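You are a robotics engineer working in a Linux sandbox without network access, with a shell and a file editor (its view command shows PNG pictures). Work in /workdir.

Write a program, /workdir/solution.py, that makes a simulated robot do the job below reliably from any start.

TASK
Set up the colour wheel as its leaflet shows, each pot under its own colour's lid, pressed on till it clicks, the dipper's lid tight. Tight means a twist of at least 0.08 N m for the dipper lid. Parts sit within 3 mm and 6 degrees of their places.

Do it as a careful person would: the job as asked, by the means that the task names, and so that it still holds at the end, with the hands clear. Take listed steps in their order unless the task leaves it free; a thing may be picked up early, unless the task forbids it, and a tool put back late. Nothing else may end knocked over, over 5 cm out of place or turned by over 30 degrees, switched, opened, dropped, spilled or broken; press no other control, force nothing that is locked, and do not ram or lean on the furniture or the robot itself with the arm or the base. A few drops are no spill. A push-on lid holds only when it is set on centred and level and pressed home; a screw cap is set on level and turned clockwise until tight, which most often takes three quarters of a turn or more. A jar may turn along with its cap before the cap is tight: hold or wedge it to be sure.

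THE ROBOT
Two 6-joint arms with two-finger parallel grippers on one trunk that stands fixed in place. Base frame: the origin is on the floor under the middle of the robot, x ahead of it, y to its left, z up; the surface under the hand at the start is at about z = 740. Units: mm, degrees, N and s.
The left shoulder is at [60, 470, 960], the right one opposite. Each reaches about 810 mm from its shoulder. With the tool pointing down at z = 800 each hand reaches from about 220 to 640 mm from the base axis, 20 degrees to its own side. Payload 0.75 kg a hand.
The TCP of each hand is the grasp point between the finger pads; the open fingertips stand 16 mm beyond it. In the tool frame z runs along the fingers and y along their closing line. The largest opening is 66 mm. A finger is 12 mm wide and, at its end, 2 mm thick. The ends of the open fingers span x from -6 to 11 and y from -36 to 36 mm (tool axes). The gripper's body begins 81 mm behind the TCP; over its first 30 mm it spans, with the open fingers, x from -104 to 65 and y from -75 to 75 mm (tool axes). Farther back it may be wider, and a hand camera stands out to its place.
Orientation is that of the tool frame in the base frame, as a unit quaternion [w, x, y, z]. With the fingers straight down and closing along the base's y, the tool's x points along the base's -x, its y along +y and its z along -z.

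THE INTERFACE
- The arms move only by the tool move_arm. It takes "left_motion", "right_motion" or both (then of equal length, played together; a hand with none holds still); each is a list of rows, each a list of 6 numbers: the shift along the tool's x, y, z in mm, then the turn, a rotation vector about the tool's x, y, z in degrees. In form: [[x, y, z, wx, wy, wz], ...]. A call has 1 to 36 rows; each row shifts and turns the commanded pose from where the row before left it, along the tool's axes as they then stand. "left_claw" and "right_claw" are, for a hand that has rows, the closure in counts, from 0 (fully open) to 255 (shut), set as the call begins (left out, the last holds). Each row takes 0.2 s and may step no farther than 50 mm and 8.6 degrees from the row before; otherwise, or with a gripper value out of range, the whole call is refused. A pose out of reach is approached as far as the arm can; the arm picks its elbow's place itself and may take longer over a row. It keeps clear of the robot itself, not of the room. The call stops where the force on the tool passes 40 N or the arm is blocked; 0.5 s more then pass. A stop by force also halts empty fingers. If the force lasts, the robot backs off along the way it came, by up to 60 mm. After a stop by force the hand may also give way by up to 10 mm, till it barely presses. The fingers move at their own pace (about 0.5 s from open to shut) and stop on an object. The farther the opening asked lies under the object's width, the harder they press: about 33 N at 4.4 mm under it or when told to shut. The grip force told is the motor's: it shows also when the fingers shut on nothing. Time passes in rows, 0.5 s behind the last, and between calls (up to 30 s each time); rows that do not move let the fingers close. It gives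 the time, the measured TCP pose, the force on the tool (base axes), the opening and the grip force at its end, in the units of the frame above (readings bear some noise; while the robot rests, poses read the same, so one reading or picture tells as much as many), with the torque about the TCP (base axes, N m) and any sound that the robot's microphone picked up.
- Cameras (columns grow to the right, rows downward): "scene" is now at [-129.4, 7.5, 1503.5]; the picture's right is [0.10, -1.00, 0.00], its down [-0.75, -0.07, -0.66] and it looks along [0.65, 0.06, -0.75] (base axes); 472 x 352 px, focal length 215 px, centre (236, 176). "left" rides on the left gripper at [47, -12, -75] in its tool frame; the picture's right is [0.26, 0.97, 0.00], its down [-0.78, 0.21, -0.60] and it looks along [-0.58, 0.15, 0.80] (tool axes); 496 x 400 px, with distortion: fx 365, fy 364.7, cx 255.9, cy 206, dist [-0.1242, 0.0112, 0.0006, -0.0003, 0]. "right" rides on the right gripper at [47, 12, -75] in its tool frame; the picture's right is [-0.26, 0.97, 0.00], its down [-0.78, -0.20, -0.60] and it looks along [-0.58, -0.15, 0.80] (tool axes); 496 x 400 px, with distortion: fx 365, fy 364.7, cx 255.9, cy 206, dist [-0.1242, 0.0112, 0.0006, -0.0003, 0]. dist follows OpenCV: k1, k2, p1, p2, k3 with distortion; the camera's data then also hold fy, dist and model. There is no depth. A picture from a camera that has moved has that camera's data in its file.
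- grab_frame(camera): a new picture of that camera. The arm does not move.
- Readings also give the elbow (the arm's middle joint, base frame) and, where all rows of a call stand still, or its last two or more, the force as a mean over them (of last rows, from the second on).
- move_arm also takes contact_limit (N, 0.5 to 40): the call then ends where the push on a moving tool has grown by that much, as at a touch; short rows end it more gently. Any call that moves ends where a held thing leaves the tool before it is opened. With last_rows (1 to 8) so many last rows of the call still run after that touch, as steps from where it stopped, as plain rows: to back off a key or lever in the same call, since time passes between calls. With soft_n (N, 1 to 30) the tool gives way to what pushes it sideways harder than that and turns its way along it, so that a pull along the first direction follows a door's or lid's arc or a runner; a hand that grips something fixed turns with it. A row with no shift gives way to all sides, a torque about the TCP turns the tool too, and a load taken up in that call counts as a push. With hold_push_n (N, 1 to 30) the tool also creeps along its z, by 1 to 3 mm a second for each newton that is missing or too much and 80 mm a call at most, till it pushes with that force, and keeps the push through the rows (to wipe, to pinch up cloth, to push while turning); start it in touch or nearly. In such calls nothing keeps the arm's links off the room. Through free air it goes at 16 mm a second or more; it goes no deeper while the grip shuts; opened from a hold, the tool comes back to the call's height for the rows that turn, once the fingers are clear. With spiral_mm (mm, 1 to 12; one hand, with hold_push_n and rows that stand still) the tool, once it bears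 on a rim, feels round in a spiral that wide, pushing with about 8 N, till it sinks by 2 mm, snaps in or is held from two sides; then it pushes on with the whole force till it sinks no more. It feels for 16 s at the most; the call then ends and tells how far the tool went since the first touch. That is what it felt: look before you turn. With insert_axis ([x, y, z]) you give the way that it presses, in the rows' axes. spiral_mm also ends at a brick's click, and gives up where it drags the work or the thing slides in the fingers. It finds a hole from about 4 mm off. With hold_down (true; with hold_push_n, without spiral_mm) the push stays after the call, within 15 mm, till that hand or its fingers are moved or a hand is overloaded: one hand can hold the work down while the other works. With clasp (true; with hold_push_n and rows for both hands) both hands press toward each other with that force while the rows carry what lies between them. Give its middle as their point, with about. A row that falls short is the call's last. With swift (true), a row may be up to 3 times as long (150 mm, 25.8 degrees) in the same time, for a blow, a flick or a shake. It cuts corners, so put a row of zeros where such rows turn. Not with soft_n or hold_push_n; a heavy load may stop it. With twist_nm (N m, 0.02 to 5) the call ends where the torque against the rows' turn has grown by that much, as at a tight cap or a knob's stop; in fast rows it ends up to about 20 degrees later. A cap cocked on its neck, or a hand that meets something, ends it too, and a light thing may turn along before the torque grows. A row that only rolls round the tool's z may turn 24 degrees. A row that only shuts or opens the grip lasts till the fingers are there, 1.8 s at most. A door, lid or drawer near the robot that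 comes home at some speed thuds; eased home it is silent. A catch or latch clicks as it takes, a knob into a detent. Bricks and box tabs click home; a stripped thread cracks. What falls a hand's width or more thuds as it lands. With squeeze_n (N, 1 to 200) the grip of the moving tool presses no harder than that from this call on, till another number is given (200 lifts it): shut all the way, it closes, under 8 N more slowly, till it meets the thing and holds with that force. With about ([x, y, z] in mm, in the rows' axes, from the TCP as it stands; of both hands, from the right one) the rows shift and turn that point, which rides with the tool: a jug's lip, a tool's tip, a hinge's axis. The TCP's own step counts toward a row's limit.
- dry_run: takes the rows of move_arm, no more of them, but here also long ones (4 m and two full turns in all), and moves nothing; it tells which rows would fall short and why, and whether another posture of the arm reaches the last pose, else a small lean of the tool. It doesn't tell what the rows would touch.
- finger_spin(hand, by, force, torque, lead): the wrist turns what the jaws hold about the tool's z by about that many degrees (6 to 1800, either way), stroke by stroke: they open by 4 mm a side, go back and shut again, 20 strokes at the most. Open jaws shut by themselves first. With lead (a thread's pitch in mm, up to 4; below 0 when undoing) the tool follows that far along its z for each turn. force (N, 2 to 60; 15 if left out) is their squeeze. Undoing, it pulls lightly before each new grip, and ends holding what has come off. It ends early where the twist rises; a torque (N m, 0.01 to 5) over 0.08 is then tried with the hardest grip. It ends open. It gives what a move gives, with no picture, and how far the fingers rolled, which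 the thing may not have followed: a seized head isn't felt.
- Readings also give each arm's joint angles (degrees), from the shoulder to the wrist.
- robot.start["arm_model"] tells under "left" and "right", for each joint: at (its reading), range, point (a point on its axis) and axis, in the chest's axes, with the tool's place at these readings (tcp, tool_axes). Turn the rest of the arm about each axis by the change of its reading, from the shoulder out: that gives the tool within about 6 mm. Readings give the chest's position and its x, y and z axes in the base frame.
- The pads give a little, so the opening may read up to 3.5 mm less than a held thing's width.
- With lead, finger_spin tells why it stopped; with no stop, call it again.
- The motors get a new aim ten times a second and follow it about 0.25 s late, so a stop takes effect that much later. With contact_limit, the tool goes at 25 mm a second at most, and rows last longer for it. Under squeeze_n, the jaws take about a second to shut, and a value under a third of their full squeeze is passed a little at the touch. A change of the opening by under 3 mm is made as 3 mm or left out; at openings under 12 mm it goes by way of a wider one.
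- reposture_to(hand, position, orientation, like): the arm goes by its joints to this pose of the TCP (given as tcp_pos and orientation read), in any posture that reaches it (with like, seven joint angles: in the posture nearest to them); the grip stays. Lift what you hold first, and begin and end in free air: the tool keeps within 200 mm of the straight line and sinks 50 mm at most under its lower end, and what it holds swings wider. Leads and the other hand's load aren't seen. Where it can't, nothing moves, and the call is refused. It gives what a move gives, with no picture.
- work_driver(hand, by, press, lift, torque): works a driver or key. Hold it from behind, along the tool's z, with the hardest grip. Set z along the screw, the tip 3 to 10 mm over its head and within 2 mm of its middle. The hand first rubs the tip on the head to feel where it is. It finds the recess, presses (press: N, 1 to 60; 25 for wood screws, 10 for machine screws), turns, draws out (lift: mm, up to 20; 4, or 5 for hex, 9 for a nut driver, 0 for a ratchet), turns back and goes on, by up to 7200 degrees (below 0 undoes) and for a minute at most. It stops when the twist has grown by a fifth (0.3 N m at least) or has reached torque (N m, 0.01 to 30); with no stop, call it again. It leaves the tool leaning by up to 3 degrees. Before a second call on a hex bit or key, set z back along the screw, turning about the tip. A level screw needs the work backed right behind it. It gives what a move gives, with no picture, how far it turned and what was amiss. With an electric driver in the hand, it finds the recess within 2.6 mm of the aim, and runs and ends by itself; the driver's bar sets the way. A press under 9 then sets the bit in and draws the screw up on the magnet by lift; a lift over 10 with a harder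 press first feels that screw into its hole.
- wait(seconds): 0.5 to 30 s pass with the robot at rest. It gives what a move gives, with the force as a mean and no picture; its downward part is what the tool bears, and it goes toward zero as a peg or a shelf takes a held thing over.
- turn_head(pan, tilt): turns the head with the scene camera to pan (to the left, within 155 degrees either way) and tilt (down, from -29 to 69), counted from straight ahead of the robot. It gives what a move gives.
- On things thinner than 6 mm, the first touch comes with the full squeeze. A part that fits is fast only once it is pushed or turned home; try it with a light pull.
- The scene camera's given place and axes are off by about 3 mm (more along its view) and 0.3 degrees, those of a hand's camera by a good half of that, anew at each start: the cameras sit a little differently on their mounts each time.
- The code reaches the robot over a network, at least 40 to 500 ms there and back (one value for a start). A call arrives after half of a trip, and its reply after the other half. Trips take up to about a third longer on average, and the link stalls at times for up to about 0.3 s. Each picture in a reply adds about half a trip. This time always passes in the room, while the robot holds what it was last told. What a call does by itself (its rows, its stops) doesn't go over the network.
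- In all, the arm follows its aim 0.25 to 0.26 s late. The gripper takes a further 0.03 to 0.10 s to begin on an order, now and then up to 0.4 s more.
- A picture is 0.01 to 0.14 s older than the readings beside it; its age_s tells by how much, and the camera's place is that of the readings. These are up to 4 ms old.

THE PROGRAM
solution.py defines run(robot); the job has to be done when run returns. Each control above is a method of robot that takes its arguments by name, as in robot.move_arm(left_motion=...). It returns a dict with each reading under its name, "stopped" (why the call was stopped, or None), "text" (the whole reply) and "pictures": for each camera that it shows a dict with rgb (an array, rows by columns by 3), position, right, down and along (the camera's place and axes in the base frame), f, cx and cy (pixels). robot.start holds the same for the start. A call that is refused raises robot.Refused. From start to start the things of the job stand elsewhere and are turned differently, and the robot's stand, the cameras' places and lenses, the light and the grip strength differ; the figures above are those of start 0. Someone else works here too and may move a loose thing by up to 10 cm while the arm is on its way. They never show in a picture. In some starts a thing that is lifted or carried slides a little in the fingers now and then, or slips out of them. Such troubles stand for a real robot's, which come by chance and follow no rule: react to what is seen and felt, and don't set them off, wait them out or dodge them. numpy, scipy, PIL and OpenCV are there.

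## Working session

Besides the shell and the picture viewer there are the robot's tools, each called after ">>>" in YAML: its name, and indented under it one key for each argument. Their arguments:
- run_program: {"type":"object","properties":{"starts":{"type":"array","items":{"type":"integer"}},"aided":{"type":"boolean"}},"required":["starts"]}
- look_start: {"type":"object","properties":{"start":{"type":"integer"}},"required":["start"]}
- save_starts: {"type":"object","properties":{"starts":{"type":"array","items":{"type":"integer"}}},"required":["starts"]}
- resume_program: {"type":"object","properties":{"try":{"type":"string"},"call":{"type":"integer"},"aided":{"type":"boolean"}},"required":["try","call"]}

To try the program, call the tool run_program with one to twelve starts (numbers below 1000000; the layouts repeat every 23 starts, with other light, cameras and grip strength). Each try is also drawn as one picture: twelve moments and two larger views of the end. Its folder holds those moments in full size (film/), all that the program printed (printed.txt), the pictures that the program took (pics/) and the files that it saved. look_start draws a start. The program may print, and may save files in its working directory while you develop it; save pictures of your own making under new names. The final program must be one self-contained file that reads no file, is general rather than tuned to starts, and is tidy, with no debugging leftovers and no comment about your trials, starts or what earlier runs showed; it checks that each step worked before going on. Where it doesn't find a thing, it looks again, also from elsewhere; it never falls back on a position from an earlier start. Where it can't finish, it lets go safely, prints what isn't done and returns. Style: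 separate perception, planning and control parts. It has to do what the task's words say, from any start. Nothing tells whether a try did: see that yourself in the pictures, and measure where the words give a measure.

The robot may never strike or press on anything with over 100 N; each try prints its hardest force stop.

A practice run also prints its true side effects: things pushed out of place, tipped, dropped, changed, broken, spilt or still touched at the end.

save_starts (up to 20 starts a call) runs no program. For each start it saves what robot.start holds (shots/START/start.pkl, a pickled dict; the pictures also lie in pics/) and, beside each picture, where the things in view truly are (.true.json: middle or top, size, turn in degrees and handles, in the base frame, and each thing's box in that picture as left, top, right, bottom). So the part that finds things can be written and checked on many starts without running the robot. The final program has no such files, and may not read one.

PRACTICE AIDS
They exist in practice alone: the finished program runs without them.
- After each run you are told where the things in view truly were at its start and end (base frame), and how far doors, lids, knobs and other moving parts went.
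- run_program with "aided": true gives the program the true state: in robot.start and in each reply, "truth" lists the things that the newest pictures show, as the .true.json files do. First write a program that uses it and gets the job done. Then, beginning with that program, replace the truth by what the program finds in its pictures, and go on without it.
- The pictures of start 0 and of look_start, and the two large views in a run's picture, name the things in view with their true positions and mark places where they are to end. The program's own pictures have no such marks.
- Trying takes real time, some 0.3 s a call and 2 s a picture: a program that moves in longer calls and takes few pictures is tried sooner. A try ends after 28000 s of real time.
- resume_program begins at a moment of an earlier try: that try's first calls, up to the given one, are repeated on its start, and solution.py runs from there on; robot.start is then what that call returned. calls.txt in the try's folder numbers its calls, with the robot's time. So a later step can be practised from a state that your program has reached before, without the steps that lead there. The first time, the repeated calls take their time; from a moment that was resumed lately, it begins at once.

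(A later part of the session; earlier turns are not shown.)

>>> run_program:
  starts: [1,7,8,9,10,13,20,22]
  aided: true

```text
start 1: the program crashed; ended at 92 s after 70 calls; force stops 0; side effects: none; picture: runs/014_start1/film.png
truly, at the start (base frame, mm): colour wheel disc middle [510.0, 10.0, 760.0], turned -90.0 degrees; yellow paint pot middle [380.0, 12.0, 757.0], turned -96.0 degrees; orange paint pot middle [651.0, 188.0, 769.0], turned -71.0 degrees; red paint pot middle [448.0, 196.0, 769.0], turned 104.0 degrees; pink paint pot middle [569.0, 226.0, 769.0], turned -90.0 degrees; purple paint pot middle [354.0, 272.0, 757.0], turned 89.0 degrees; blue paint pot middle [440.0, 277.0, 769.0], turned -152.0 degrees; teal paint pot middle [506.0, 218.0, 769.0], turned 82.0 degrees; green paint pot middle [444.0, 347.0, 769.0], turned 143.0 degrees; water dipper middle [623.0, 329.0, 777.0], turned 30.0 degrees; yellow pot lid middle [504.0, -269.0, 757.0], turned 128.0 degrees; orange pot lid middle [374.0, -303.0, 745.0], turned 36.0 degrees; red pot lid middle [654.0, -165.0, 757.0], turned 63.0 degrees; pink pot lid middle [472.0, -154.0, 757.0], turned 1.0 degrees; purple pot lid middle [560.0, -129.0, 757.0], turned 7.0 degrees; blue pot lid middle [433.0, -206.0, 757.0], turned -90.0 degrees
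truly, at the end (base frame, mm): colour wheel disc middle [510.0, 10.0, 760.0], turned -90.0 degrees; yellow paint pot middle [380.0, 12.0, 757.0], turned -96.0 degrees; orange paint pot middle [651.0, 188.0, 769.0], turned -71.0 degrees; red paint pot middle [448.0, 196.0, 769.0], turned 104.0 degrees; pink paint pot middle [569.0, 226.0, 769.0], turned -90.0 degrees; purple paint pot middle [354.0, 272.0, 757.0], turned 89.0 degrees; blue paint pot middle [440.0, 277.0, 769.0], turned -152.0 degrees; teal paint pot middle [506.0, 218.0, 769.0], turned 82.0 degrees; green paint pot middle [444.0, 347.0, 769.0], turned 143.0 degrees; water dipper middle [623.0, 329.0, 777.0], turned 30.0 degrees; yellow pot lid middle [504.0, -269.0, 757.0], turned 128.0 degrees; orange pot lid middle [374.0, -303.0, 745.0], turned 36.0 degrees; red pot lid middle [654.0, -165.0, 757.0], turned 63.0 degrees; pink pot lid middle [472.0, -154.0, 757.0], turned 1.0 degrees; purple pot lid middle [560.0, -129.0, 757.0], turned 7.0 degrees; blue pot lid middle [433.0, -206.0, 757.0], turned -90.0 degrees
rms [0.08 0.15 0.21] [0.1  0.05 0.02] zeros [ 0.32 -0.21 -0.13 -1.04  0.53  3.6 ] [-0.02  0.24 -1.82] wheel [509.17   9.48 769.01]
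rms [0.2  0.25 0.2 ] [0.1  0.11 0.02] zeros [-0.14 -0.06 -0.07  0.03  0.98 -1.11] [ 1.08 -0.98 -2.04] wheel [509.16   9.5  769.02]
checkpoint cal at call 40
Traceback (most recent call last):
  File "solution.py", line 802, in run
    g[2, 3] = max(g[2, 3], 838)
                  ~^^^^^^
TypeError: 'NoneType' object is not subscriptable

start 7: the program crashed; ended at 83 s after 58 calls; force stops 0; side effects: none; picture: runs/014_start7/film.png
truly, at the start (base frame, mm): colour wheel disc middle [515.0, -40.0, 760.0], turned -90.0 degrees; yellow paint pot middle [365.0, -121.0, 757.0], turned -105.0 degrees; orange paint pot middle [630.0, 178.0, 769.0], turned -162.0 degrees; red paint pot middle [418.0, 246.0, 769.0], turned -39.0 degrees; pink paint pot middle [623.0, 117.0, 769.0], turned -167.0 degrees; purple paint pot middle [459.0, 315.0, 769.0], turned -42.0 degrees; blue paint pot middle [452.0, 122.0, 769.0], turned -58.0 degrees; teal paint pot middle [348.0, 156.0, 757.0], turned 148.0 degrees; green paint pot middle [367.0, 304.0, 757.0], turned 40.0 degrees; water dipper middle [529.0, 307.0, 777.0], turned -84.0 degrees; yellow pot lid middle [354.0, -339.0, 745.0], turned -41.0 degrees; orange pot lid middle [502.0, -402.0, 757.0], turned -128.0 degrees; red pot lid middle [655.0, -246.0, 757.0], turned 89.0 degrees; pink pot lid middle [393.0, -202.0, 753.0], turned 143.0 degrees; purple pot lid middle [601.0, -200.0, 757.0], turned -93.0 degrees; blue pot lid middle [439.0, -257.0, 757.0], turned -90.0 degrees
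truly, at the end (base frame, mm): colour wheel disc middle [515.0, -40.0, 760.0], turned -90.0 degrees; yellow paint pot middle [365.0, -121.0, 757.0], turned -105.0 degrees; orange paint pot middle [630.0, 178.0, 769.0], turned -162.0 degrees; red paint pot middle [418.0, 246.0, 769.0], turned -39.0 degrees; pink paint pot middle [623.0, 117.0, 769.0], turned -167.0 degrees; purple paint pot middle [459.0, 315.0, 769.0], turned -42.0 degrees; blue paint pot middle [452.0, 122.0, 769.0], turned -58.0 degrees; teal paint pot middle [348.0, 156.0, 757.0], turned 148.0 degrees; green paint pot middle [367.0, 304.0, 757.0], turned 40.0 degrees; water dipper middle [529.0, 307.0, 777.0], turned -84.0 degrees; yellow pot lid middle [354.0, -339.0, 745.0], turned -41.0 degrees; orange pot lid middle [502.0, -402.0, 757.0], turned -128.0 degrees; red pot lid middle [655.0, -246.0, 757.0], turned 89.0 degrees; pink pot lid middle [393.0, -202.0, 753.0], turned 143.0 degrees; purple pot lid middle [601.0, -200.0, 757.0], turned -93.0 degrees; blue pot lid middle [439.0, -257.0, 757.0], turned -90.0 degrees
rms [0.22 0.21 0.24] [0.09 0.1  0.04] zeros [-0.15  0.04 -0.21 -0.57 -1.37 -1.64] [ 0.07 -0.18 -1.93] wheel [517.3  -44.61 769.01]
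rms [0.15 0.16 0.16] [0.08 0.13 0.05] zeros [-2.23 -0.18  0.24  4.66  0.92  0.7 ] [-0.04 -2.67 -0.1 ] wheel [517.3  -44.57 769.01]
checkpoint cal at call 40
Traceback (most recent call last):
  File "solution.py", line 802, in run
    g[2, 3] = max(g[2, 3], 838)
                  ~^^^^^^
TypeError: 'NoneType' object is not subscriptable

start 8: the program crashed; ended at 143 s after 112 calls; force stops 0; side effects: none; picture: runs/014_start8/film.png
truly, at the start (base frame, mm): colour wheel disc middle [510.0, -90.0, 760.0], turned -90.0 degrees; yellow paint pot middle [507.0, 279.0, 769.0], turned -69.0 degrees; orange paint pot middle [565.0, 101.0, 769.0], turned 111.0 degrees; red paint pot middle [460.0, 150.0, 769.0], turned 178.0 degrees; pink paint pot middle [619.0, 66.0, 769.0], turned 127.0 degrees; purple paint pot middle [368.0, 56.0, 755.0], turned -89.0 degrees; blue paint pot middle [380.0, 131.0, 757.0], turned -145.0 degrees; teal paint pot middle [368.0, 229.0, 757.0], turned -4.0 degrees; green paint pot middle [488.0, 80.0, 769.0], turned 160.0 degrees; water dipper middle [610.0, 186.0, 777.0], turned 36.0 degrees; yellow pot lid middle [321.0, -366.0, 745.0], turned 23.0 degrees; orange pot lid middle [384.0, -440.0, 752.0], turned 14.0 degrees; red pot lid middle [587.0, -257.0, 757.0], turned -14.0 degrees; pink pot lid middle [497.0, -299.0, 757.0], turned -5.0 degrees; purple pot lid middle [643.0, -233.0, 757.0], turned 126.0 degrees; blue pot lid middle [397.0, -263.0, 757.0], turned -10.0 degrees
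truly, at the end (base frame, mm): colour wheel disc middle [583.0, -98.0, 760.0], turned -90.0 degrees; yellow paint pot middle [507.0, 279.0, 769.0], turned -69.0 degrees; orange paint pot middle [565.0, 101.0, 769.0], turned 111.0 degrees; red paint pot middle [460.0, 150.0, 769.0], turned 178.0 degrees; pink paint pot middle [619.0, 66.0, 769.0], turned 127.0 degrees; purple paint pot middle [368.0, 56.0, 755.0], turned -89.0 degrees; blue paint pot middle [380.0, 131.0, 757.0], turned -145.0 degrees; teal paint pot middle [368.0, 229.0, 757.0], turned -4.0 degrees; green paint pot middle [488.0, 80.0, 769.0], turned 160.0 degrees; water dipper middle [610.0, 186.0, 777.0], turned 36.0 degrees; yellow pot lid middle [321.0, -366.0, 745.0], turned 23.0 degrees; orange pot lid middle [384.0, -440.0, 752.0], turned 14.0 degrees; red pot lid middle [587.0, -257.0, 757.0], turned -14.0 degrees; pink pot lid middle [497.0, -299.0, 757.0], turned -5.0 degrees; purple pot lid middle [643.0, -233.0, 757.0], turned 126.0 degrees; blue pot lid middle [397.0, -263.0, 757.0], turned -10.0 degrees
rms [0.17 0.18 0.18] [0.1  0.05 0.04] zeros [-0.02 -0.03 -0.47 -2.03 -0.39 -2.51] [-0.25  0.33 -1.26] wheel [507.11 -96.39 769.01]
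rms [0.17 0.39 0.32] [0.1  0.04 0.06] zeros [ 0.33 -0.17 -0.11  0.28  0.98  0.37] [-69.2   -0.87  -1.3 ] wheel [507.2  -96.38 769.02]
checkpoint cal at call 40
Traceback (most recent call last):
  File "solution.py", line 802, in run
    g[2, 3] = max(g[2, 3], 838)
                  ~^^^^^^
TypeError: 'NoneType' object is not subscriptable

start 9: the program crashed; ended at 104 s after 72 calls; force stops 0; side effects: none; picture: runs/014_start9/film.png
truly, at the start (base frame, mm): colour wheel disc middle [520.0, -36.0, 760.0], turned -89.0 degrees; yellow paint pot middle [353.0, 124.0, 755.0], turned 87.0 degrees; orange paint pot middle [660.0, 31.0, 769.0], turned 68.0 degrees; red paint pot middle [491.0, 176.0, 769.0], turned -89.0 degrees; pink paint pot middle [625.0, 149.0, 769.0], turned 175.0 degrees; purple paint pot middle [343.0, 169.0, 757.0], turned 14.0 degrees; blue paint pot middle [348.0, 238.0, 755.0], turned 88.0 degrees; teal paint pot middle [421.0, 173.0, 769.0], turned 89.0 degrees; green paint pot middle [365.0, 330.0, 755.0], turned -92.0 degrees; water dipper middle [538.0, 299.0, 777.0], turned -2.0 degrees; orange pot lid middle [315.0, -297.0, 745.0], turned 74.0 degrees; red pot lid middle [628.0, -251.0, 757.0], turned 160.0 degrees; pink pot lid middle [338.0, -113.0, 745.0], turned -61.0 degrees; purple pot lid middle [562.0, -196.0, 757.0], turned 138.0 degrees; blue pot lid middle [429.0, -234.0, 757.0], turned 83.0 degrees; teal pot lid middle [277.0, -102.0, 745.0], turned 119.0 degrees
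truly, at the end (base frame, mm): colour wheel disc middle [520.0, -36.0, 760.0], turned -89.0 degrees; yellow paint pot middle [353.0, 124.0, 755.0], turned 87.0 degrees; orange paint pot middle [660.0, 31.0, 769.0], turned 68.0 degrees; red paint pot middle [491.0, 176.0, 769.0], turned -89.0 degrees; pink paint pot middle [625.0, 149.0, 769.0], turned 175.0 degrees; purple paint pot middle [343.0, 169.0, 757.0], turned 14.0 degrees; blue paint pot middle [348.0, 238.0, 755.0], turned 88.0 degrees; teal paint pot middle [421.0, 173.0, 769.0], turned 89.0 degrees; green paint pot middle [365.0, 330.0, 755.0], turned -92.0 degrees; water dipper middle [538.0, 299.0, 777.0], turned -2.0 degrees; yellow pot lid middle [489.0, -369.0, 757.0], turned -58.0 degrees; orange pot lid middle [315.0, -297.0, 745.0], turned 74.0 degrees; pink pot lid middle [338.0, -113.0, 745.0], turned -61.0 degrees; blue pot lid middle [429.0, -234.0, 757.0], turned 83.0 degrees; teal pot lid middle [277.0, -102.0, 745.0], turned 119.0 degrees; green pot lid middle [442.0, -179.0, 757.0], turned 65.0 degrees
rms [0.19 0.2  0.25] [0.08 0.07 0.04] zeros [ 0.31  0.   -0.03 -0.66  0.15  0.47] [ 0.22 -0.01 -0.16] wheel [520.24 -35.93 769.  ]
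rms [0.1  0.22 0.16] [0.12 0.1  0.03] zeros [ 0.69  0.01 -0.19 -1.67 -0.38 -0.48] [-0.27 -0.97 -1.51] wheel [520.24 -35.91 769.01]
checkpoint cal at call 40
Traceback (most recent call last):
  File "solution.py", line 802, in run
    g[2, 3] = max(g[2, 3], 838)
                  ~^^^^^^
TypeError: 'NoneType' object is not subscriptable

start 10: the program crashed; ended at 107 s after 66 calls; force stops 0; side effects: none; picture: runs/014_start10/film.png
truly, at the start (base frame, mm): colour wheel disc middle [510.0, -90.0, 760.0], turned -90.0 degrees; yellow paint pot middle [487.0, 179.0, 769.0], turned -108.0 degrees; orange paint pot middle [565.0, 104.0, 769.0], turned -30.0 degrees; red paint pot middle [492.0, 282.0, 769.0], turned 132.0 degrees; pink paint pot middle [623.0, 69.0, 769.0], turned 74.0 degrees; purple paint pot middle [420.0, 96.0, 769.0], turned -167.0 degrees; blue paint pot middle [367.0, 213.0, 757.0], turned 99.0 degrees; teal paint pot middle [352.0, -202.0, 757.0], turned -14.0 degrees; green paint pot middle [428.0, 271.0, 769.0], turned -38.0 degrees; water dipper middle [633.0, 136.0, 777.0], turned 100.0 degrees; yellow pot lid middle [423.0, -462.0, 757.0], turned -152.0 degrees; orange pot lid middle [289.0, -320.0, 745.0], turned -141.0 degrees; red pot lid middle [667.0, -201.0, 757.0], turned -30.0 degrees; pink pot lid middle [351.0, -305.0, 745.0], turned 5.0 degrees; purple pot lid middle [623.0, -314.0, 757.0], turned -159.0 degrees; blue pot lid middle [449.0, -288.0, 757.0], turned -19.0 degrees
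truly, at the end (base frame, mm): colour wheel disc middle [510.0, -90.0, 760.0], turned -90.0 degrees; yellow paint pot middle [487.0, 179.0, 769.0], turned -108.0 degrees; orange paint pot middle [565.0, 104.0, 769.0], turned -30.0 degrees; red paint pot middle [492.0, 282.0, 769.0], turned 132.0 degrees; pink paint pot middle [623.0, 69.0, 769.0], turned 74.0 degrees; purple paint pot middle [420.0, 96.0, 769.0], turned -167.0 degrees; blue paint pot middle [367.0, 213.0, 757.0], turned 99.0 degrees; teal paint pot middle [352.0, -202.0, 757.0], turned -14.0 degrees; green paint pot middle [428.0, 271.0, 769.0], turned -38.0 degrees; water dipper middle [633.0, 136.0, 777.0], turned 100.0 degrees; yellow pot lid middle [423.0, -462.0, 757.0], turned -152.0 degrees; orange pot lid middle [289.0, -320.0, 745.0], turned -141.0 degrees; red pot lid middle [667.0, -201.0, 757.0], turned -30.0 degrees; pink pot lid middle [351.0, -305.0, 745.0], turned 5.0 degrees; purple pot lid middle [623.0, -314.0, 757.0], turned -159.0 degrees; blue pot lid middle [449.0, -288.0, 757.0], turned -19.0 degrees
rms [0.17 0.13 0.18] [0.05 0.06 0.02] zeros [ 0.43 -0.1   0.14 -0.94 -1.32 -4.6 ] [ 0.05  0.31 -0.66] wheel [514.52 -90.24 769.  ]
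rms [0.19 0.2  0.23] [0.12 0.12 0.05] zeros [-1.08 -0.15 -0.13  2.35  1.92 -0.56] [ 6.46 -1.11 -1.96] wheel [514.46 -90.22 769.02]
checkpoint cal at call 40
Traceback (most recent call last):
  File "solution.py", line 802, in run
    g[2, 3] = max(g[2, 3], 838)
                  ~^^^^^^
TypeError: 'NoneType' object is not subscriptable

start 13: the program crashed; ended at 94 s after 58 calls; force stops 0; side effects: none; picture: runs/014_start13/film.png
truly, at the start (base frame, mm): colour wheel disc middle [510.0, -40.0, 760.0], turned -90.0 degrees; yellow paint pot middle [445.0, 110.0, 769.0], turned -67.0 degrees; orange paint pot middle [654.0, 154.0, 769.0], turned -171.0 degrees; red paint pot middle [347.0, 115.0, 755.0], turned -91.0 degrees; pink paint pot middle [645.0, 91.0, 769.0], turned 51.0 degrees; purple paint pot middle [377.0, 163.0, 757.0], turned 70.0 degrees; blue paint pot middle [334.0, 379.0, 755.0], turned 102.0 degrees; teal paint pot middle [435.0, 279.0, 769.0], turned 75.0 degrees; green paint pot middle [453.0, 224.0, 769.0], turned -92.0 degrees; water dipper middle [538.0, 318.0, 777.0], turned -163.0 degrees; yellow pot lid middle [346.0, -403.0, 745.0], turned 119.0 degrees; orange pot lid middle [484.0, -418.0, 757.0], turned 156.0 degrees; red pot lid middle [633.0, -234.0, 757.0], turned -118.0 degrees; pink pot lid middle [327.0, -149.0, 745.0], turned 117.0 degrees; purple pot lid middle [563.0, -253.0, 757.0], turned -112.0 degrees; blue pot lid middle [349.0, -240.0, 745.0], turned -147.0 degrees
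truly, at the end (base frame, mm): colour wheel disc middle [573.0, -102.0, 760.0], turned -91.0 degrees; yellow paint pot middle [445.0, 110.0, 769.0], turned -67.0 degrees; orange paint pot middle [654.0, 154.0, 769.0], turned -171.0 degrees; red paint pot middle [347.0, 115.0, 755.0], turned -91.0 degrees; pink paint pot middle [645.0, 91.0, 769.0], turned 51.0 degrees; purple paint pot middle [377.0, 163.0, 757.0], turned 70.0 degrees; blue paint pot middle [334.0, 379.0, 755.0], turned 102.0 degrees; teal paint pot middle [435.0, 279.0, 769.0], turned 75.0 degrees; green paint pot middle [453.0, 224.0, 769.0], turned -92.0 degrees; water dipper middle [538.0, 318.0, 777.0], turned -163.0 degrees; yellow pot lid middle [346.0, -403.0, 745.0], turned 119.0 degrees; orange pot lid middle [484.0, -418.0, 757.0], turned 156.0 degrees; red pot lid middle [633.0, -234.0, 757.0], turned -118.0 degrees; pink pot lid middle [327.0, -149.0, 745.0], turned 117.0 degrees; purple pot lid middle [563.0, -253.0, 757.0], turned -112.0 degrees; blue pot lid middle [349.0, -240.0, 745.0], turned -147.0 degrees
rms [0.44 0.39 0.25] [0.17 0.07 0.1 ] zeros [ 0.02 -0.07 -0.51 -1.58 -2.55  0.53] [-0.31  0.36 -1.99] wheel [516.68 -45.71 769.01]
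rms [3.31 2.4  1.21] [1.4  1.81 0.53] zeros [ 3.91  0.05  0.14  0.56 -1.06  4.27] [-34.38  30.04   1.29] wheel [516.77 -45.8  769.  ]
checkpoint cal at call 40
Traceback (most recent call last):
  File "solution.py", line 802, in run
    g[2, 3] = max(g[2, 3], 838)
                  ~^^^^^^
TypeError: 'NoneType' object is not subscriptable

start 20: the program crashed; ended at 154 s after 106 calls; force stops 0; side effects: none; picture: runs/014_start20/film.png
truly, at the start (base frame, mm): colour wheel disc middle [510.0, -140.0, 760.0], turned -90.0 degrees; yellow paint pot middle [488.0, 9.0, 769.0], turned 6.0 degrees; orange paint pot middle [662.0, -29.0, 769.0], turned -25.0 degrees; red paint pot middle [488.0, 88.0, 769.0], turned 122.0 degrees; pink paint pot middle [645.0, -108.0, 769.0], turned 112.0 degrees; purple paint pot middle [406.0, 56.0, 769.0], turned -179.0 degrees; blue paint pot middle [431.0, 155.0, 769.0], turned 88.0 degrees; teal paint pot middle [374.0, 112.0, 757.0], turned 43.0 degrees; green paint pot middle [352.0, 219.0, 755.0], turned -92.0 degrees; water dipper middle [558.0, 200.0, 777.0], turned -179.0 degrees; yellow pot lid middle [463.0, -415.0, 757.0], turned -109.0 degrees; orange pot lid middle [334.0, -450.0, 745.0], turned -133.0 degrees; red pot lid middle [655.0, -300.0, 757.0], turned 158.0 degrees; pink pot lid middle [274.0, -206.0, 745.0], turned -125.0 degrees; purple pot lid middle [573.0, -320.0, 757.0], turned -133.0 degrees; blue pot lid middle [433.0, -356.0, 757.0], turned -90.0 degrees
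truly, at the end (base frame, mm): colour wheel disc middle [510.0, -140.0, 760.0], turned -90.0 degrees; yellow paint pot middle [581.0, -14.0, 769.0], turned 8.0 degrees; orange paint pot middle [662.0, -29.0, 769.0], turned -25.0 degrees; red paint pot middle [488.0, 88.0, 769.0], turned 122.0 degrees; pink paint pot middle [645.0, -108.0, 769.0], turned 112.0 degrees; purple paint pot middle [406.0, 56.0, 769.0], turned -179.0 degrees; blue paint pot middle [431.0, 155.0, 769.0], turned 88.0 degrees; teal paint pot middle [374.0, 112.0, 757.0], turned 43.0 degrees; green paint pot middle [352.0, 219.0, 755.0], turned -92.0 degrees; water dipper middle [558.0, 200.0, 777.0], turned -179.0 degrees; yellow pot lid middle [463.0, -415.0, 757.0], turned -109.0 degrees; orange pot lid middle [334.0, -450.0, 745.0], turned -133.0 degrees; red pot lid middle [655.0, -300.0, 757.0], turned 158.0 degrees; pink pot lid middle [274.0, -206.0, 745.0], turned -125.0 degrees; purple pot lid middle [573.0, -320.0, 757.0], turned -133.0 degrees; blue pot lid middle [433.0, -356.0, 757.0], turned -90.0 degrees
rms [0.18 0.16 0.28] [0.07 0.08 0.07] zeros [ 0.18  0.07 -0.47 -0.26 -1.32 -0.55] [-0.05  0.22 -0.67] wheel [ 518.55 -138.76  769.  ]
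rms [0.16 0.17 0.28] [0.12 0.14 0.06] zeros [ 1.11  0.04 -0.37 -2.56  0.18 -2.97] [ 7.94 -0.44 -2.3 ] wheel [ 518.47 -138.75  769.02]
checkpoint cal at call 40
Traceback (most recent call last):
  File "solution.py", line 802, in run
    g[2, 3] = max(g[2, 3], 838)
                  ~^^^^^^
TypeError: 'NoneType' object is not subscriptable

start 22: the program crashed; ended at 139 s after 96 calls; force stops 0; side effects: none; picture: runs/014_start22/film.png
truly, at the start (base frame, mm): colour wheel disc middle [510.0, -140.0, 760.0], turned -90.0 degrees; yellow paint pot middle [377.0, 160.0, 757.0], turned 22.0 degrees; orange paint pot middle [553.0, 50.0, 769.0], turned -178.0 degrees; red paint pot middle [361.0, 63.0, 757.0], turned -29.0 degrees; pink paint pot middle [655.0, -100.0, 769.0], turned 123.0 degrees; purple paint pot middle [436.0, 168.0, 769.0], turned -179.0 degrees; blue paint pot middle [365.0, 228.0, 755.0], turned 88.0 degrees; teal paint pot middle [453.0, 19.0, 769.0], turned 59.0 degrees; green paint pot middle [454.0, 224.0, 769.0], turned -56.0 degrees; water dipper middle [640.0, 101.0, 777.0], turned 156.0 degrees; yellow pot lid middle [351.0, -362.0, 745.0], turned -122.0 degrees; orange pot lid middle [460.0, -404.0, 757.0], turned 152.0 degrees; red pot lid middle [632.0, -290.0, 757.0], turned -142.0 degrees; pink pot lid middle [386.0, -291.0, 752.0], turned -121.0 degrees; purple pot lid middle [590.0, -351.0, 757.0], turned -45.0 degrees; blue pot lid middle [510.0, -326.0, 757.0], turned -171.0 degrees
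truly, at the end (base frame, mm): colour wheel disc middle [510.0, -140.0, 760.0], turned -90.0 degrees; yellow paint pot middle [377.0, 160.0, 757.0], turned 22.0 degrees; orange paint pot middle [553.0, 50.0, 769.0], turned -178.0 degrees; red paint pot middle [361.0, 63.0, 757.0], turned -29.0 degrees; pink paint pot middle [655.0, -100.0, 769.0], turned 123.0 degrees; purple paint pot middle [436.0, 168.0, 769.0], turned -179.0 degrees; blue paint pot middle [365.0, 228.0, 755.0], turned 88.0 degrees; teal paint pot middle [453.0, 19.0, 769.0], turned 59.0 degrees; green paint pot middle [454.0, 224.0, 769.0], turned -56.0 degrees; water dipper middle [640.0, 101.0, 777.0], turned 156.0 degrees; yellow pot lid middle [351.0, -362.0, 745.0], turned -122.0 degrees; orange pot lid middle [460.0, -404.0, 757.0], turned 152.0 degrees; red pot lid middle [632.0, -290.0, 757.0], turned -142.0 degrees; pink pot lid middle [386.0, -291.0, 752.0], turned -121.0 degrees; blue pot lid middle [510.0, -326.0, 757.0], turned -171.0 degrees; teal pot lid middle [354.0, -211.0, 745.0], turned 25.0 degrees
rms [0.22 0.27 0.14] [0.04 0.1  0.06] zeros [-0.78  0.05  0.31  2.63  0.3  -2.09] [-0.53  0.13 -1.14] wheel [ 505.62 -137.86  769.01]
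rms [0.18 0.26 0.18] [0.14 0.09 0.05] zeros [ 0.67  0.07 -0.35 -1.29 -1.57 -2.1 ] [-9.97  0.79 -1.74] wheel [ 505.69 -137.87  769.02]
checkpoint cal at call 40
Traceback (most recent call last):
  File "solution.py", line 802, in run
    g[2, 3] = max(g[2, 3], 838)
                  ~^^^^^^
TypeError: 'NoneType' object is not subscriptable
```

```bash
cd /workdir; for d in runs/014_*; do echo $d; cut -c1-170 $d/printed.txt; done
```

```text
runs/014_start1
rms [0.08 0.15 0.21] [0.1  0.05 0.02] zeros [ 0.32 -0.21 -0.13 -1.04  0.53  3.6 ] [-0.02  0.24 -1.82] wheel [509.17   9.48 769.01]
rms [0.2  0.25 0.2 ] [0.1  0.11 0.02] zeros [-0.14 -0.06 -0.07  0.03  0.98 -1.11] [ 1.08 -0.98 -2.04] wheel [509.16   9.5  769.02]
checkpoint cal at call 40
Traceback (most recent call last):
  File "solution.py", line 802, in run
    g[2, 3] = max(g[2, 3], 838)
                  ~^^^^^^
TypeError: 'NoneType' object is not subscriptable
runs/014_start10
rms [0.17 0.13 0.18] [0.05 0.06 0.02] zeros [ 0.43 -0.1   0.14 -0.94 -1.32 -4.6 ] [ 0.05  0.31 -0.66] wheel [514.52 -90.24 769.  ]
rms [0.19 0.2  0.23] [0.12 0.12 0.05] zeros [-1.08 -0.15 -0.13  2.35  1.92 -0.56] [ 6.46 -1.11 -1.96] wheel [514.46 -90.22 769.02]
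checkpoint cal at call 40
Traceback (most recent call last):
  File "solution.py", line 802, in run
    g[2, 3] = max(g[2, 3], 838)
                  ~^^^^^^
TypeError: 'NoneType' object is not subscriptable
runs/014_start13
rms [0.44 0.39 0.25] [0.17 0.07 0.1 ] zeros [ 0.02 -0.07 -0.51 -1.58 -2.55  0.53] [-0.31  0.36 -1.99] wheel [516.68 -45.71 769.01]
rms [3.31 2.4  1.21] [1.4  1.81 0.53] zeros [ 3.91  0.05  0.14  0.56 -1.06  4.27] [-34.38  30.04   1.29] wheel [516.77 -45.8  769.  ]
checkpoint cal at call 40
Traceback (most recent call last):
  File "solution.py", line 802, in run
    g[2, 3] = max(g[2, 3], 838)
                  ~^^^^^^
TypeError: 'NoneType' object is not subscriptable
runs/014_start20
rms [0.18 0.16 0.28] [0.07 0.08 0.07] zeros [ 0.18  0.07 -0.47 -0.26 -1.32 -0.55] [-0.05  0.22 -0.67] wheel [ 518.55 -138.76  769.  ]
rms [0.16 0.17 0.28] [0.12 0.14 0.06] zeros [ 1.11  0.04 -0.37 -2.56  0.18 -2.97] [ 7.94 -0.44 -2.3 ] wheel [ 518.47 -138.75  769.02]
checkpoint cal at call 40
Traceback (most recent call last):
  File "solution.py", line 802, in run
    g[2, 3] = max(g[2, 3], 838)
                  ~^^^^^^
TypeError: 'NoneType' object is not subscriptable
runs/014_start22
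rms [0.22 0.27 0.14] [0.04 0.1  0.06] zeros [-0.78  0.05  0.31  2.63  0.3  -2.09] [-0.53  0.13 -1.14] wheel [ 505.62 -137.86  769.01]
rms [0.18 0.26 0.18] [0.14 0.09 0.05] zeros [ 0.67  0.07 -0.35 -1.29 -1.57 -2.1 ] [-9.97  0.79 -1.74] wheel [ 505.69 -137.87  769.02]
checkpoint cal at call 40
Traceback (most recent call last):
  File "solution.py", line 802, in run
    g[2, 3] = max(g[2, 3], 838)
                  ~^^^^^^
TypeError: 'NoneType' object is not subscriptable
runs/014_start7
rms [0.22 0.21 0.24] [0.09 0.1  0.04] zeros [-0.15  0.04 -0.21 -0.57 -1.37 -1.64] [ 0.07 -0.18 -1.93] wheel [517.3  -44.61 769.01]
rms [0.15 0.16 0.16] [0.08 0.13 0.05] zeros [-2.23 -0.18  0.24  4.66  0.92  0.7 ] [-0.04 -2.67 -0.1 ] wheel [517.3  -44.57 769.01]
checkpoint cal at call 40
Traceback (most recent call last):
  File "solution.py", line 802, in run
    g[2, 3] = max(g[2, 3], 838)
                  ~^^^^^^
TypeError: 'NoneType' object is not subscriptable
runs/014_start8
rms [0.17 0.18 0.18] [0.1  0.05 0.04] zeros [-0.02 -0.03 -0.47 -2.03 -0.39 -2.51] [-0.25  0.33 -1.26] wheel [507.11 -96.39 769.01]
rms [0.17 0.39 0.32] [0.1  0.04 0.06] zeros [ 0.33 -0.17 -0.11  0.28  0.98  0.37] [-69.2   -0.87  -1.3 ] wheel [507.2  -96.38 769.02]
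checkpoint cal at call 40
Traceback (most recent call last):
  File "solution.py", line 802, in run
    g[2, 3] = max(g[2, 3], 838)
                  ~^^^^^^
TypeError: 'NoneType' object is not subscriptable
runs/014_start9
rms [0.19 0.2  0.25] [0.08 0.07 0.04] zeros [ 0.31  0.   -0.03 -0.66  0.15  0.47] [ 0.22 -0.01 -0.16] wheel [520.24 -35.93 769.  ]
rms [0.1  0.22 0.16] [0.12 0.1  0.03] zeros [ 0.69  0.01 -0.19 -1.67 -0.38 -0.48] [-0.27 -0.97 -1.51] wheel [520.24 -35.91 769.01]
checkpoint cal at call 40
Traceback (most recent call last):
  File "solution.py", line 802, in run
    g[2, 3] = max(g[2, 3], 838)
                  ~^^^^^^
TypeError: 'NoneType' object is not subscriptable
```

```bash
cd /workdir && ls -la . src dev tmp runs | head -120 && cat src/a_head.py
```

```text
.:
total 76
drwxr-xr-x 10 agent agent  4096 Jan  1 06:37 .
drwxr-xr-x 22 root  root   4096 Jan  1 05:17 ..
drwxr-xr-x  2 agent agent  4096 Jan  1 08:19 __pycache__
drwxr-xr-x  3 agent agent  4096 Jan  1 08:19 dev
drwxr-xr-x  2 agent agent  4096 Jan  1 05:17 pics
drwxr-xr-x 22 agent agent  4096 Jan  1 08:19 runs
drwxr-xr-x 25 agent agent  4096 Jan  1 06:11 shots
-rw-r--r--  1 agent agent 36666 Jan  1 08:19 solution.py
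drwxr-xr-x  2 agent agent  4096 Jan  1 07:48 src
drwxr-xr-x  3 agent agent  4096 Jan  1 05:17 start0
drwxr-xr-x  2 agent agent  4096 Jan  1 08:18 tmp

dev:
total 108
drwxr-xr-x  3 agent agent  4096 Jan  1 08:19 .
drwxr-xr-x 10 agent agent  4096 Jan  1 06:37 ..
drwxr-xr-x  2 agent agent  4096 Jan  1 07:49 __pycache__
-rwxr-xr-x  1 agent agent   256 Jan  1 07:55 build.sh
-rw-r--r--  1 agent agent  1427 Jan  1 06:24 cam.py
-rw-r--r--  1 agent agent  5792 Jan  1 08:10 common.py
-rw-r--r--  1 agent agent  3558 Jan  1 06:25 fit0.py
-rw-r--r--  1 agent agent  2359 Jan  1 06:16 kin.py
-rw-r--r--  1 agent agent 29369 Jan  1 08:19 lib.py
-rw-r--r--  1 agent agent  1148 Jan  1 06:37 rec.py
-rw-r--r--  1 agent agent  3132 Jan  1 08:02 x_c1.py
-rw-r--r--  1 agent agent  3169 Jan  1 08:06 x_c2.py
-rw-r--r--  1 agent agent  4069 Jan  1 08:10 x_c3.py
-rw-r--r--  1 agent agent  2021 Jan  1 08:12 x_c4.py
-rw-r--r--  1 agent agent  4193 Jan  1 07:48 x_cal.py
-rw-r--r--  1 agent agent  1505 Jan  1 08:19 x_data.py
-rw-r--r--  1 agent agent  1710 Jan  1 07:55 x_dims.py
-rw-r--r--  1 agent agent  1142 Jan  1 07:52 x_id.py

runs:
total 88
drwxr-xr-x 22 agent agent 4096 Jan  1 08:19 .
drwxr-xr-x 10 agent agent 4096 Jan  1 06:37 ..
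drwxr-xr-x  3 agent agent 4096 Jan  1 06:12 003_start1
drwxr-xr-x  4 agent agent 4096 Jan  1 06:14 004_start0
drwxr-xr-x  4 agent agent 4096 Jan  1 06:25 005_start1
drwxr-xr-x  4 agent agent 4096 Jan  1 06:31 006_start10
drwxr-xr-x  4 agent agent 4096 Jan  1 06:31 006_start3
drwxr-xr-x  4 agent agent 4096 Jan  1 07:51 007_start0
drwxr-xr-x  4 agent agent 4096 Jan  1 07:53 008_start0
drwxr-xr-x  4 agent agent 4096 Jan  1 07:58 009_start0
drwxr-xr-x  4 agent agent 4096 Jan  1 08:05 010_start0
drwxr-xr-x  4 agent agent 4096 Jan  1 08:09 011_start0
drwxr-xr-x  4 agent agent 4096 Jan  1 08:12 012_start0
drwxr-xr-x  4 agent agent 4096 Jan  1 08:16 013_start0
drwxr-xr-x  4 agent agent 4096 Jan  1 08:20 014_start1
drwxr-xr-x  4 agent agent 4096 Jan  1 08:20 014_start10
drwxr-xr-x  4 agent agent 4096 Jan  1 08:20 014_start13
drwxr-xr-x  4 agent agent 4096 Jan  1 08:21 014_start20
drwxr-xr-x  4 agent agent 4096 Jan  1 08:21 014_start22
drwxr-xr-x  4 agent agent 4096 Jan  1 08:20 014_start7
drwxr-xr-x  4 agent agent 4096 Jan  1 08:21 014_start8
drwxr-xr-x  4 agent agent 4096 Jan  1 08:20 014_start9

src:
total 40
drwxr-xr-x  2 agent agent  4096 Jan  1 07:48 .
drwxr-xr-x 10 agent agent  4096 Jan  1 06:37 ..
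-rw-r--r--  1 agent agent  6652 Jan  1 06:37 a_head.py
-rw-r--r--  1 agent agent 14855 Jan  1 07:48 b_view.py
-rw-r--r--  1 agent agent  7862 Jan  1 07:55 e_arm.py

tmp:
total 5900
drwxr-xr-x  2 agent agent    4096 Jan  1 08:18 .
drwxr-xr-x 10 agent agent    4096 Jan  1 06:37 ..
-rw-r--r--  1 agent agent 2542618 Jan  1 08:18 a.png
-rw-r--r--  1 agent agent     618 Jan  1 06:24 an1.py
-rw-r--r--  1 agent agent     548 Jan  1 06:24 an2.py
-rw-r--r--  1 agent agent    2236 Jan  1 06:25 an3.py
-rw-r--r--  1 agent agent    2222 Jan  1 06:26 an4.py
-rw-r--r--  1 agent agent    1040 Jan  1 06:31 an5.py
-rw-r--r--  1 agent agent    1777 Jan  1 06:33 an6.py
-rw-r--r--  1 agent agent    3382 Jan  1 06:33 an7.py
-rw-r--r--  1 agent agent    2840 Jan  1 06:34 an8.py
-rw-r--r--  1 agent agent 2094579 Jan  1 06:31 b.png
-rw-r--r--  1 agent agent     982 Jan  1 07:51 c1.py
-rw-r--r--  1 agent agent     312 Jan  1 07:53 c2.py
-rw-r--r--  1 agent agent     276 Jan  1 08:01 d1.py
-rw-r--r--  1 agent agent    2407 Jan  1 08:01 d2.py
-rw-r--r--  1 agent agent     596 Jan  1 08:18 d3.py
-rw-r--r--  1 agent agent     865 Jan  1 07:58 l.txt
-rw-r--r--  1 agent agent  647945 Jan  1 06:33 med_left.png
-rw-r--r--  1 agent agent  664201 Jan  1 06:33 med_right.png
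-rw-r--r--  1 agent agent     822 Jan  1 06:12 mont.py
-rw-r--r--  1 agent agent     550 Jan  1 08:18 s1.py
-rw-r--r--  1 agent agent    1062 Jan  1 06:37 t1.py
-rw-r--r--  1 agent agent    1177 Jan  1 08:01 v.py
"""Sets up the colour wheel: dipper, dipper lid, eight paint pots and their lids.

Perception finds the wheel and the parts with the cameras and calibrates both arms on the
wheel.  Planning chooses arms, grasps and resting places.  Control moves the soft arms by
their joints.  The job at the end strings these together and checks every step.

Lengths are in mm and angles in radians, unless a name or a comment says degrees.
Poses are 4x4 matrices in the base frame.
"""
import numpy as np
import cv2
from scipy.ndimage import gaussian_filter1d
from scipy.optimize import least_squares, linear_sum_assignment
from scipy.spatial.transform import Rotation

# ======================================================================================
# The set, its leaflet and the robot's hand
# ======================================================================================

# The leaflet's view from above: colours clockwise from the well with the yellow dot.
COLOURS = ("yellow", "orange", "red", "pink", "purple", "blue", "teal", "green")
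DOTTED = ("yellow", "red", "blue")
POT_ORDER = ("pink", "red", "orange", "yellow", "green", "teal", "blue", "purple")
LID_ORDER = ("green", "teal", "blue", "purple", "pink", "red", "orange", "yellow")

TABLE_Z = 740.0
MAT_Z = 752.0
WHEEL_Z = 769.0
WHEEL_RADIUS = 102.2
WELL_RING = 68.0
WELL_RADIUS = 16.5
SOCKET_APOTHEM = 24.7
DOT_RING = 93.5
DOT_RADIUS = 6.0

HANDS = ("left", "right")
FULL_OPENING = 66.0
# Outline of a finger as (x, distance out from its pad, z) in the tool frame.
FINGER_TIP = np.array([[-1.7, 0.07, 16.55], [8.2, 0.07, 16.55]])
FINGER_BACK = np.array([[-2.22, 0.07, 15.0], [-20.23, 5.1, -35.0]])
FINGER_FRONT = np.array([[8.22, 3.03, 15.0], [13.3, 13.72, -10.0]])


# ======================================================================================
# Geometry
# ======================================================================================

UP = np.array([0.0, 0.0, 1.0])
rad = np.radians


def unit(v):
    return v / (np.linalg.norm(v, axis=-1, keepdims=True) + 1e-12)


def wrap(angle, period=2 * np.pi):
    return (angle + period / 2) % period - period / 2


def turn(vector):
    """Rotation matrix of a rotation vector."""
    return cv2.Rodrigues(np.asarray(vector, float).reshape(3))[0]


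def turn_of(matrix):
    """Rotation vector of a rotation matrix."""
    return Rotation.from_matrix(matrix).as_rotvec()


def turn_y(angle):
    c, s = np.cos(angle), np.sin(angle)
    return np.array([[c, 0.0, s], [0.0, 1.0, 0.0], [-s, 0.0, c]])


def turn_z(angle):
    c, s = np.cos(angle), np.sin(angle)
    return np.array([[c, -s, 0.0], [s, c, 0.0], [0.0, 0.0, 1.0]])


def turn_onto(a, b):
    """The least rotation that takes direction a to direction b."""
    return turn(unit(np.cross(a, b)) * angle_between(a, b))


def angle_between(a, b):
    return np.arctan2(np.linalg.norm(np.cross(a, b)), np.dot(a, b))


def nearest_rotation(matrix):
    u, _, vt = np.linalg.svd(matrix)
    return u @ vt


def heading(v):
    return np.arctan2(v[1], v[0])


def direction(angle):
    """Level unit vector(s) with that heading."""
    return np.stack([np.cos(angle), np.sin(angle), np.zeros_like(angle, float)], -1)


def frame(rotation, position):
    pose = np.eye(4)
    pose[:3, :3] = rotation
    pose[:3, 3] = position
    return pose


def inverse(pose):
    return frame(pose[:3, :3].T, -pose[:3, :3].T @ pose[:3, 3])


def apply(pose, points):
    return np.asarray(points, float) @ pose[:3, :3].T + pose[:3, 3]


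def shifted(pose, shift):
    return frame(pose[:3, :3], pose[:3, 3] + shift)


def nudged(pose, step):
    """The pose shifted by step[:3] and turned about its origin by step[3:] (base axes)."""
    return frame(turn(step[3:]) @ pose[:3, :3], pose[:3, 3] + step[:3])


def step_between(a, b):
    """The step that nudges pose a to pose b."""
    return np.r_[b[:3, 3] - a[:3, 3], turn_of(b[:3, :3] @ a[:3, :3].T)]


def attitude(yaw, pitch):
    """Tool rotation with the fingers leaning from straight down towards the heading yaw."""
    return turn_z(yaw) @ turn_y(np.pi - pitch)


def ring(radius, count, z=0.0):
    """Points on a circle round the z axis, and their outward directions."""
    outward = direction((np.arange(count) + 0.5) * 2 * np.pi / count)
    return radius * outward + z * UP, outward


class Chain:
    """Kinematics of an arm.  Its angles are: heading, lean of the upper arm, bend of the
    elbow, roll of the forearm, bend of the wrist and roll of the tool."""

    def __init__(self, shoulder, lengths, zeros=np.zeros(6)):
        self.shoulder = np.asarray(shoulder, float)
        self.lengths = np.asarray(lengths, float)
        self.zeros = zeros

    def links(self, angles):
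        """The joints' axes, a point on each of them, and the tool's pose."""
        q = angles + self.zeros
        base = turn_z(q[0])
        forearm = base @ turn_y(q[1] + q[2])
        rolled = forearm @ turn_z(q[3])
        tool = rolled @ turn_y(q[4]) @ turn_z(q[5])
        elbow = self.shoulder + self.lengths[0] * (base @ turn_y(q[1]))[:, 2]
        wrist = elbow + self.lengths[1] * forearm[:, 2]
        axes = np.array([UP, base[:, 1], base[:, 1], forearm[:, 2], rolled[:, 1], tool[:, 2]])
        points = np.array([self.shoulder, self.shoulder, elbow, wrist, wrist, wrist])
        return axes, points, frame(tool, wrist + self.lengths[2] * tool[:, 2])

    def pose(self, angles):
        return self.links(angles)[2]

    def jacobian(self, angles):
        axes, points, tool = self.links(angles)
        return np.vstack([np.cross(axes, tool[:3, 3] - points).T, axes.T])

    def solve(self, pose):
        """Angles for a pose, elbow up; the elbow comes out straight where it is too far."""
        upper, fore, hand = self.lengths
        reach = pose[:3, 3] - hand * pose[:3, 2] - self.shoulder
        azimuth = heading(reach)
        cosine = (reach @ reach - upper ** 2 - fore ** 2) / (2 * upper * fore)
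        bend = np.arccos(min(1.0, max(-1.0, cosine)))
        lean = (np.arctan2(np.hypot(reach[0], reach[1]), reach[2])
                - np.arctan2(fore * np.sin(bend), upper + fore * np.cos(bend)))
        rest = (turn_z(azimuth) @ turn_y(lean + bend)).T @ pose[:3, :3]
        wrist = (np.arctan2(rest[1, 2], rest[0, 2]), np.arccos(min(1.0, rest[2, 2])),
                 np.arctan2(rest[2, 1], -rest[2, 0]))
        return np.array([azimuth, lean, bend, *wrist]) - self.zeros

    def corrected(self, errors):
        """This chain with errors in its zeros (6), its shoulder's place (3) and lengths (3)."""
        return Chain(self.shoulder + errors[6:9], self.lengths + errors[9:12], errors[:6])
```

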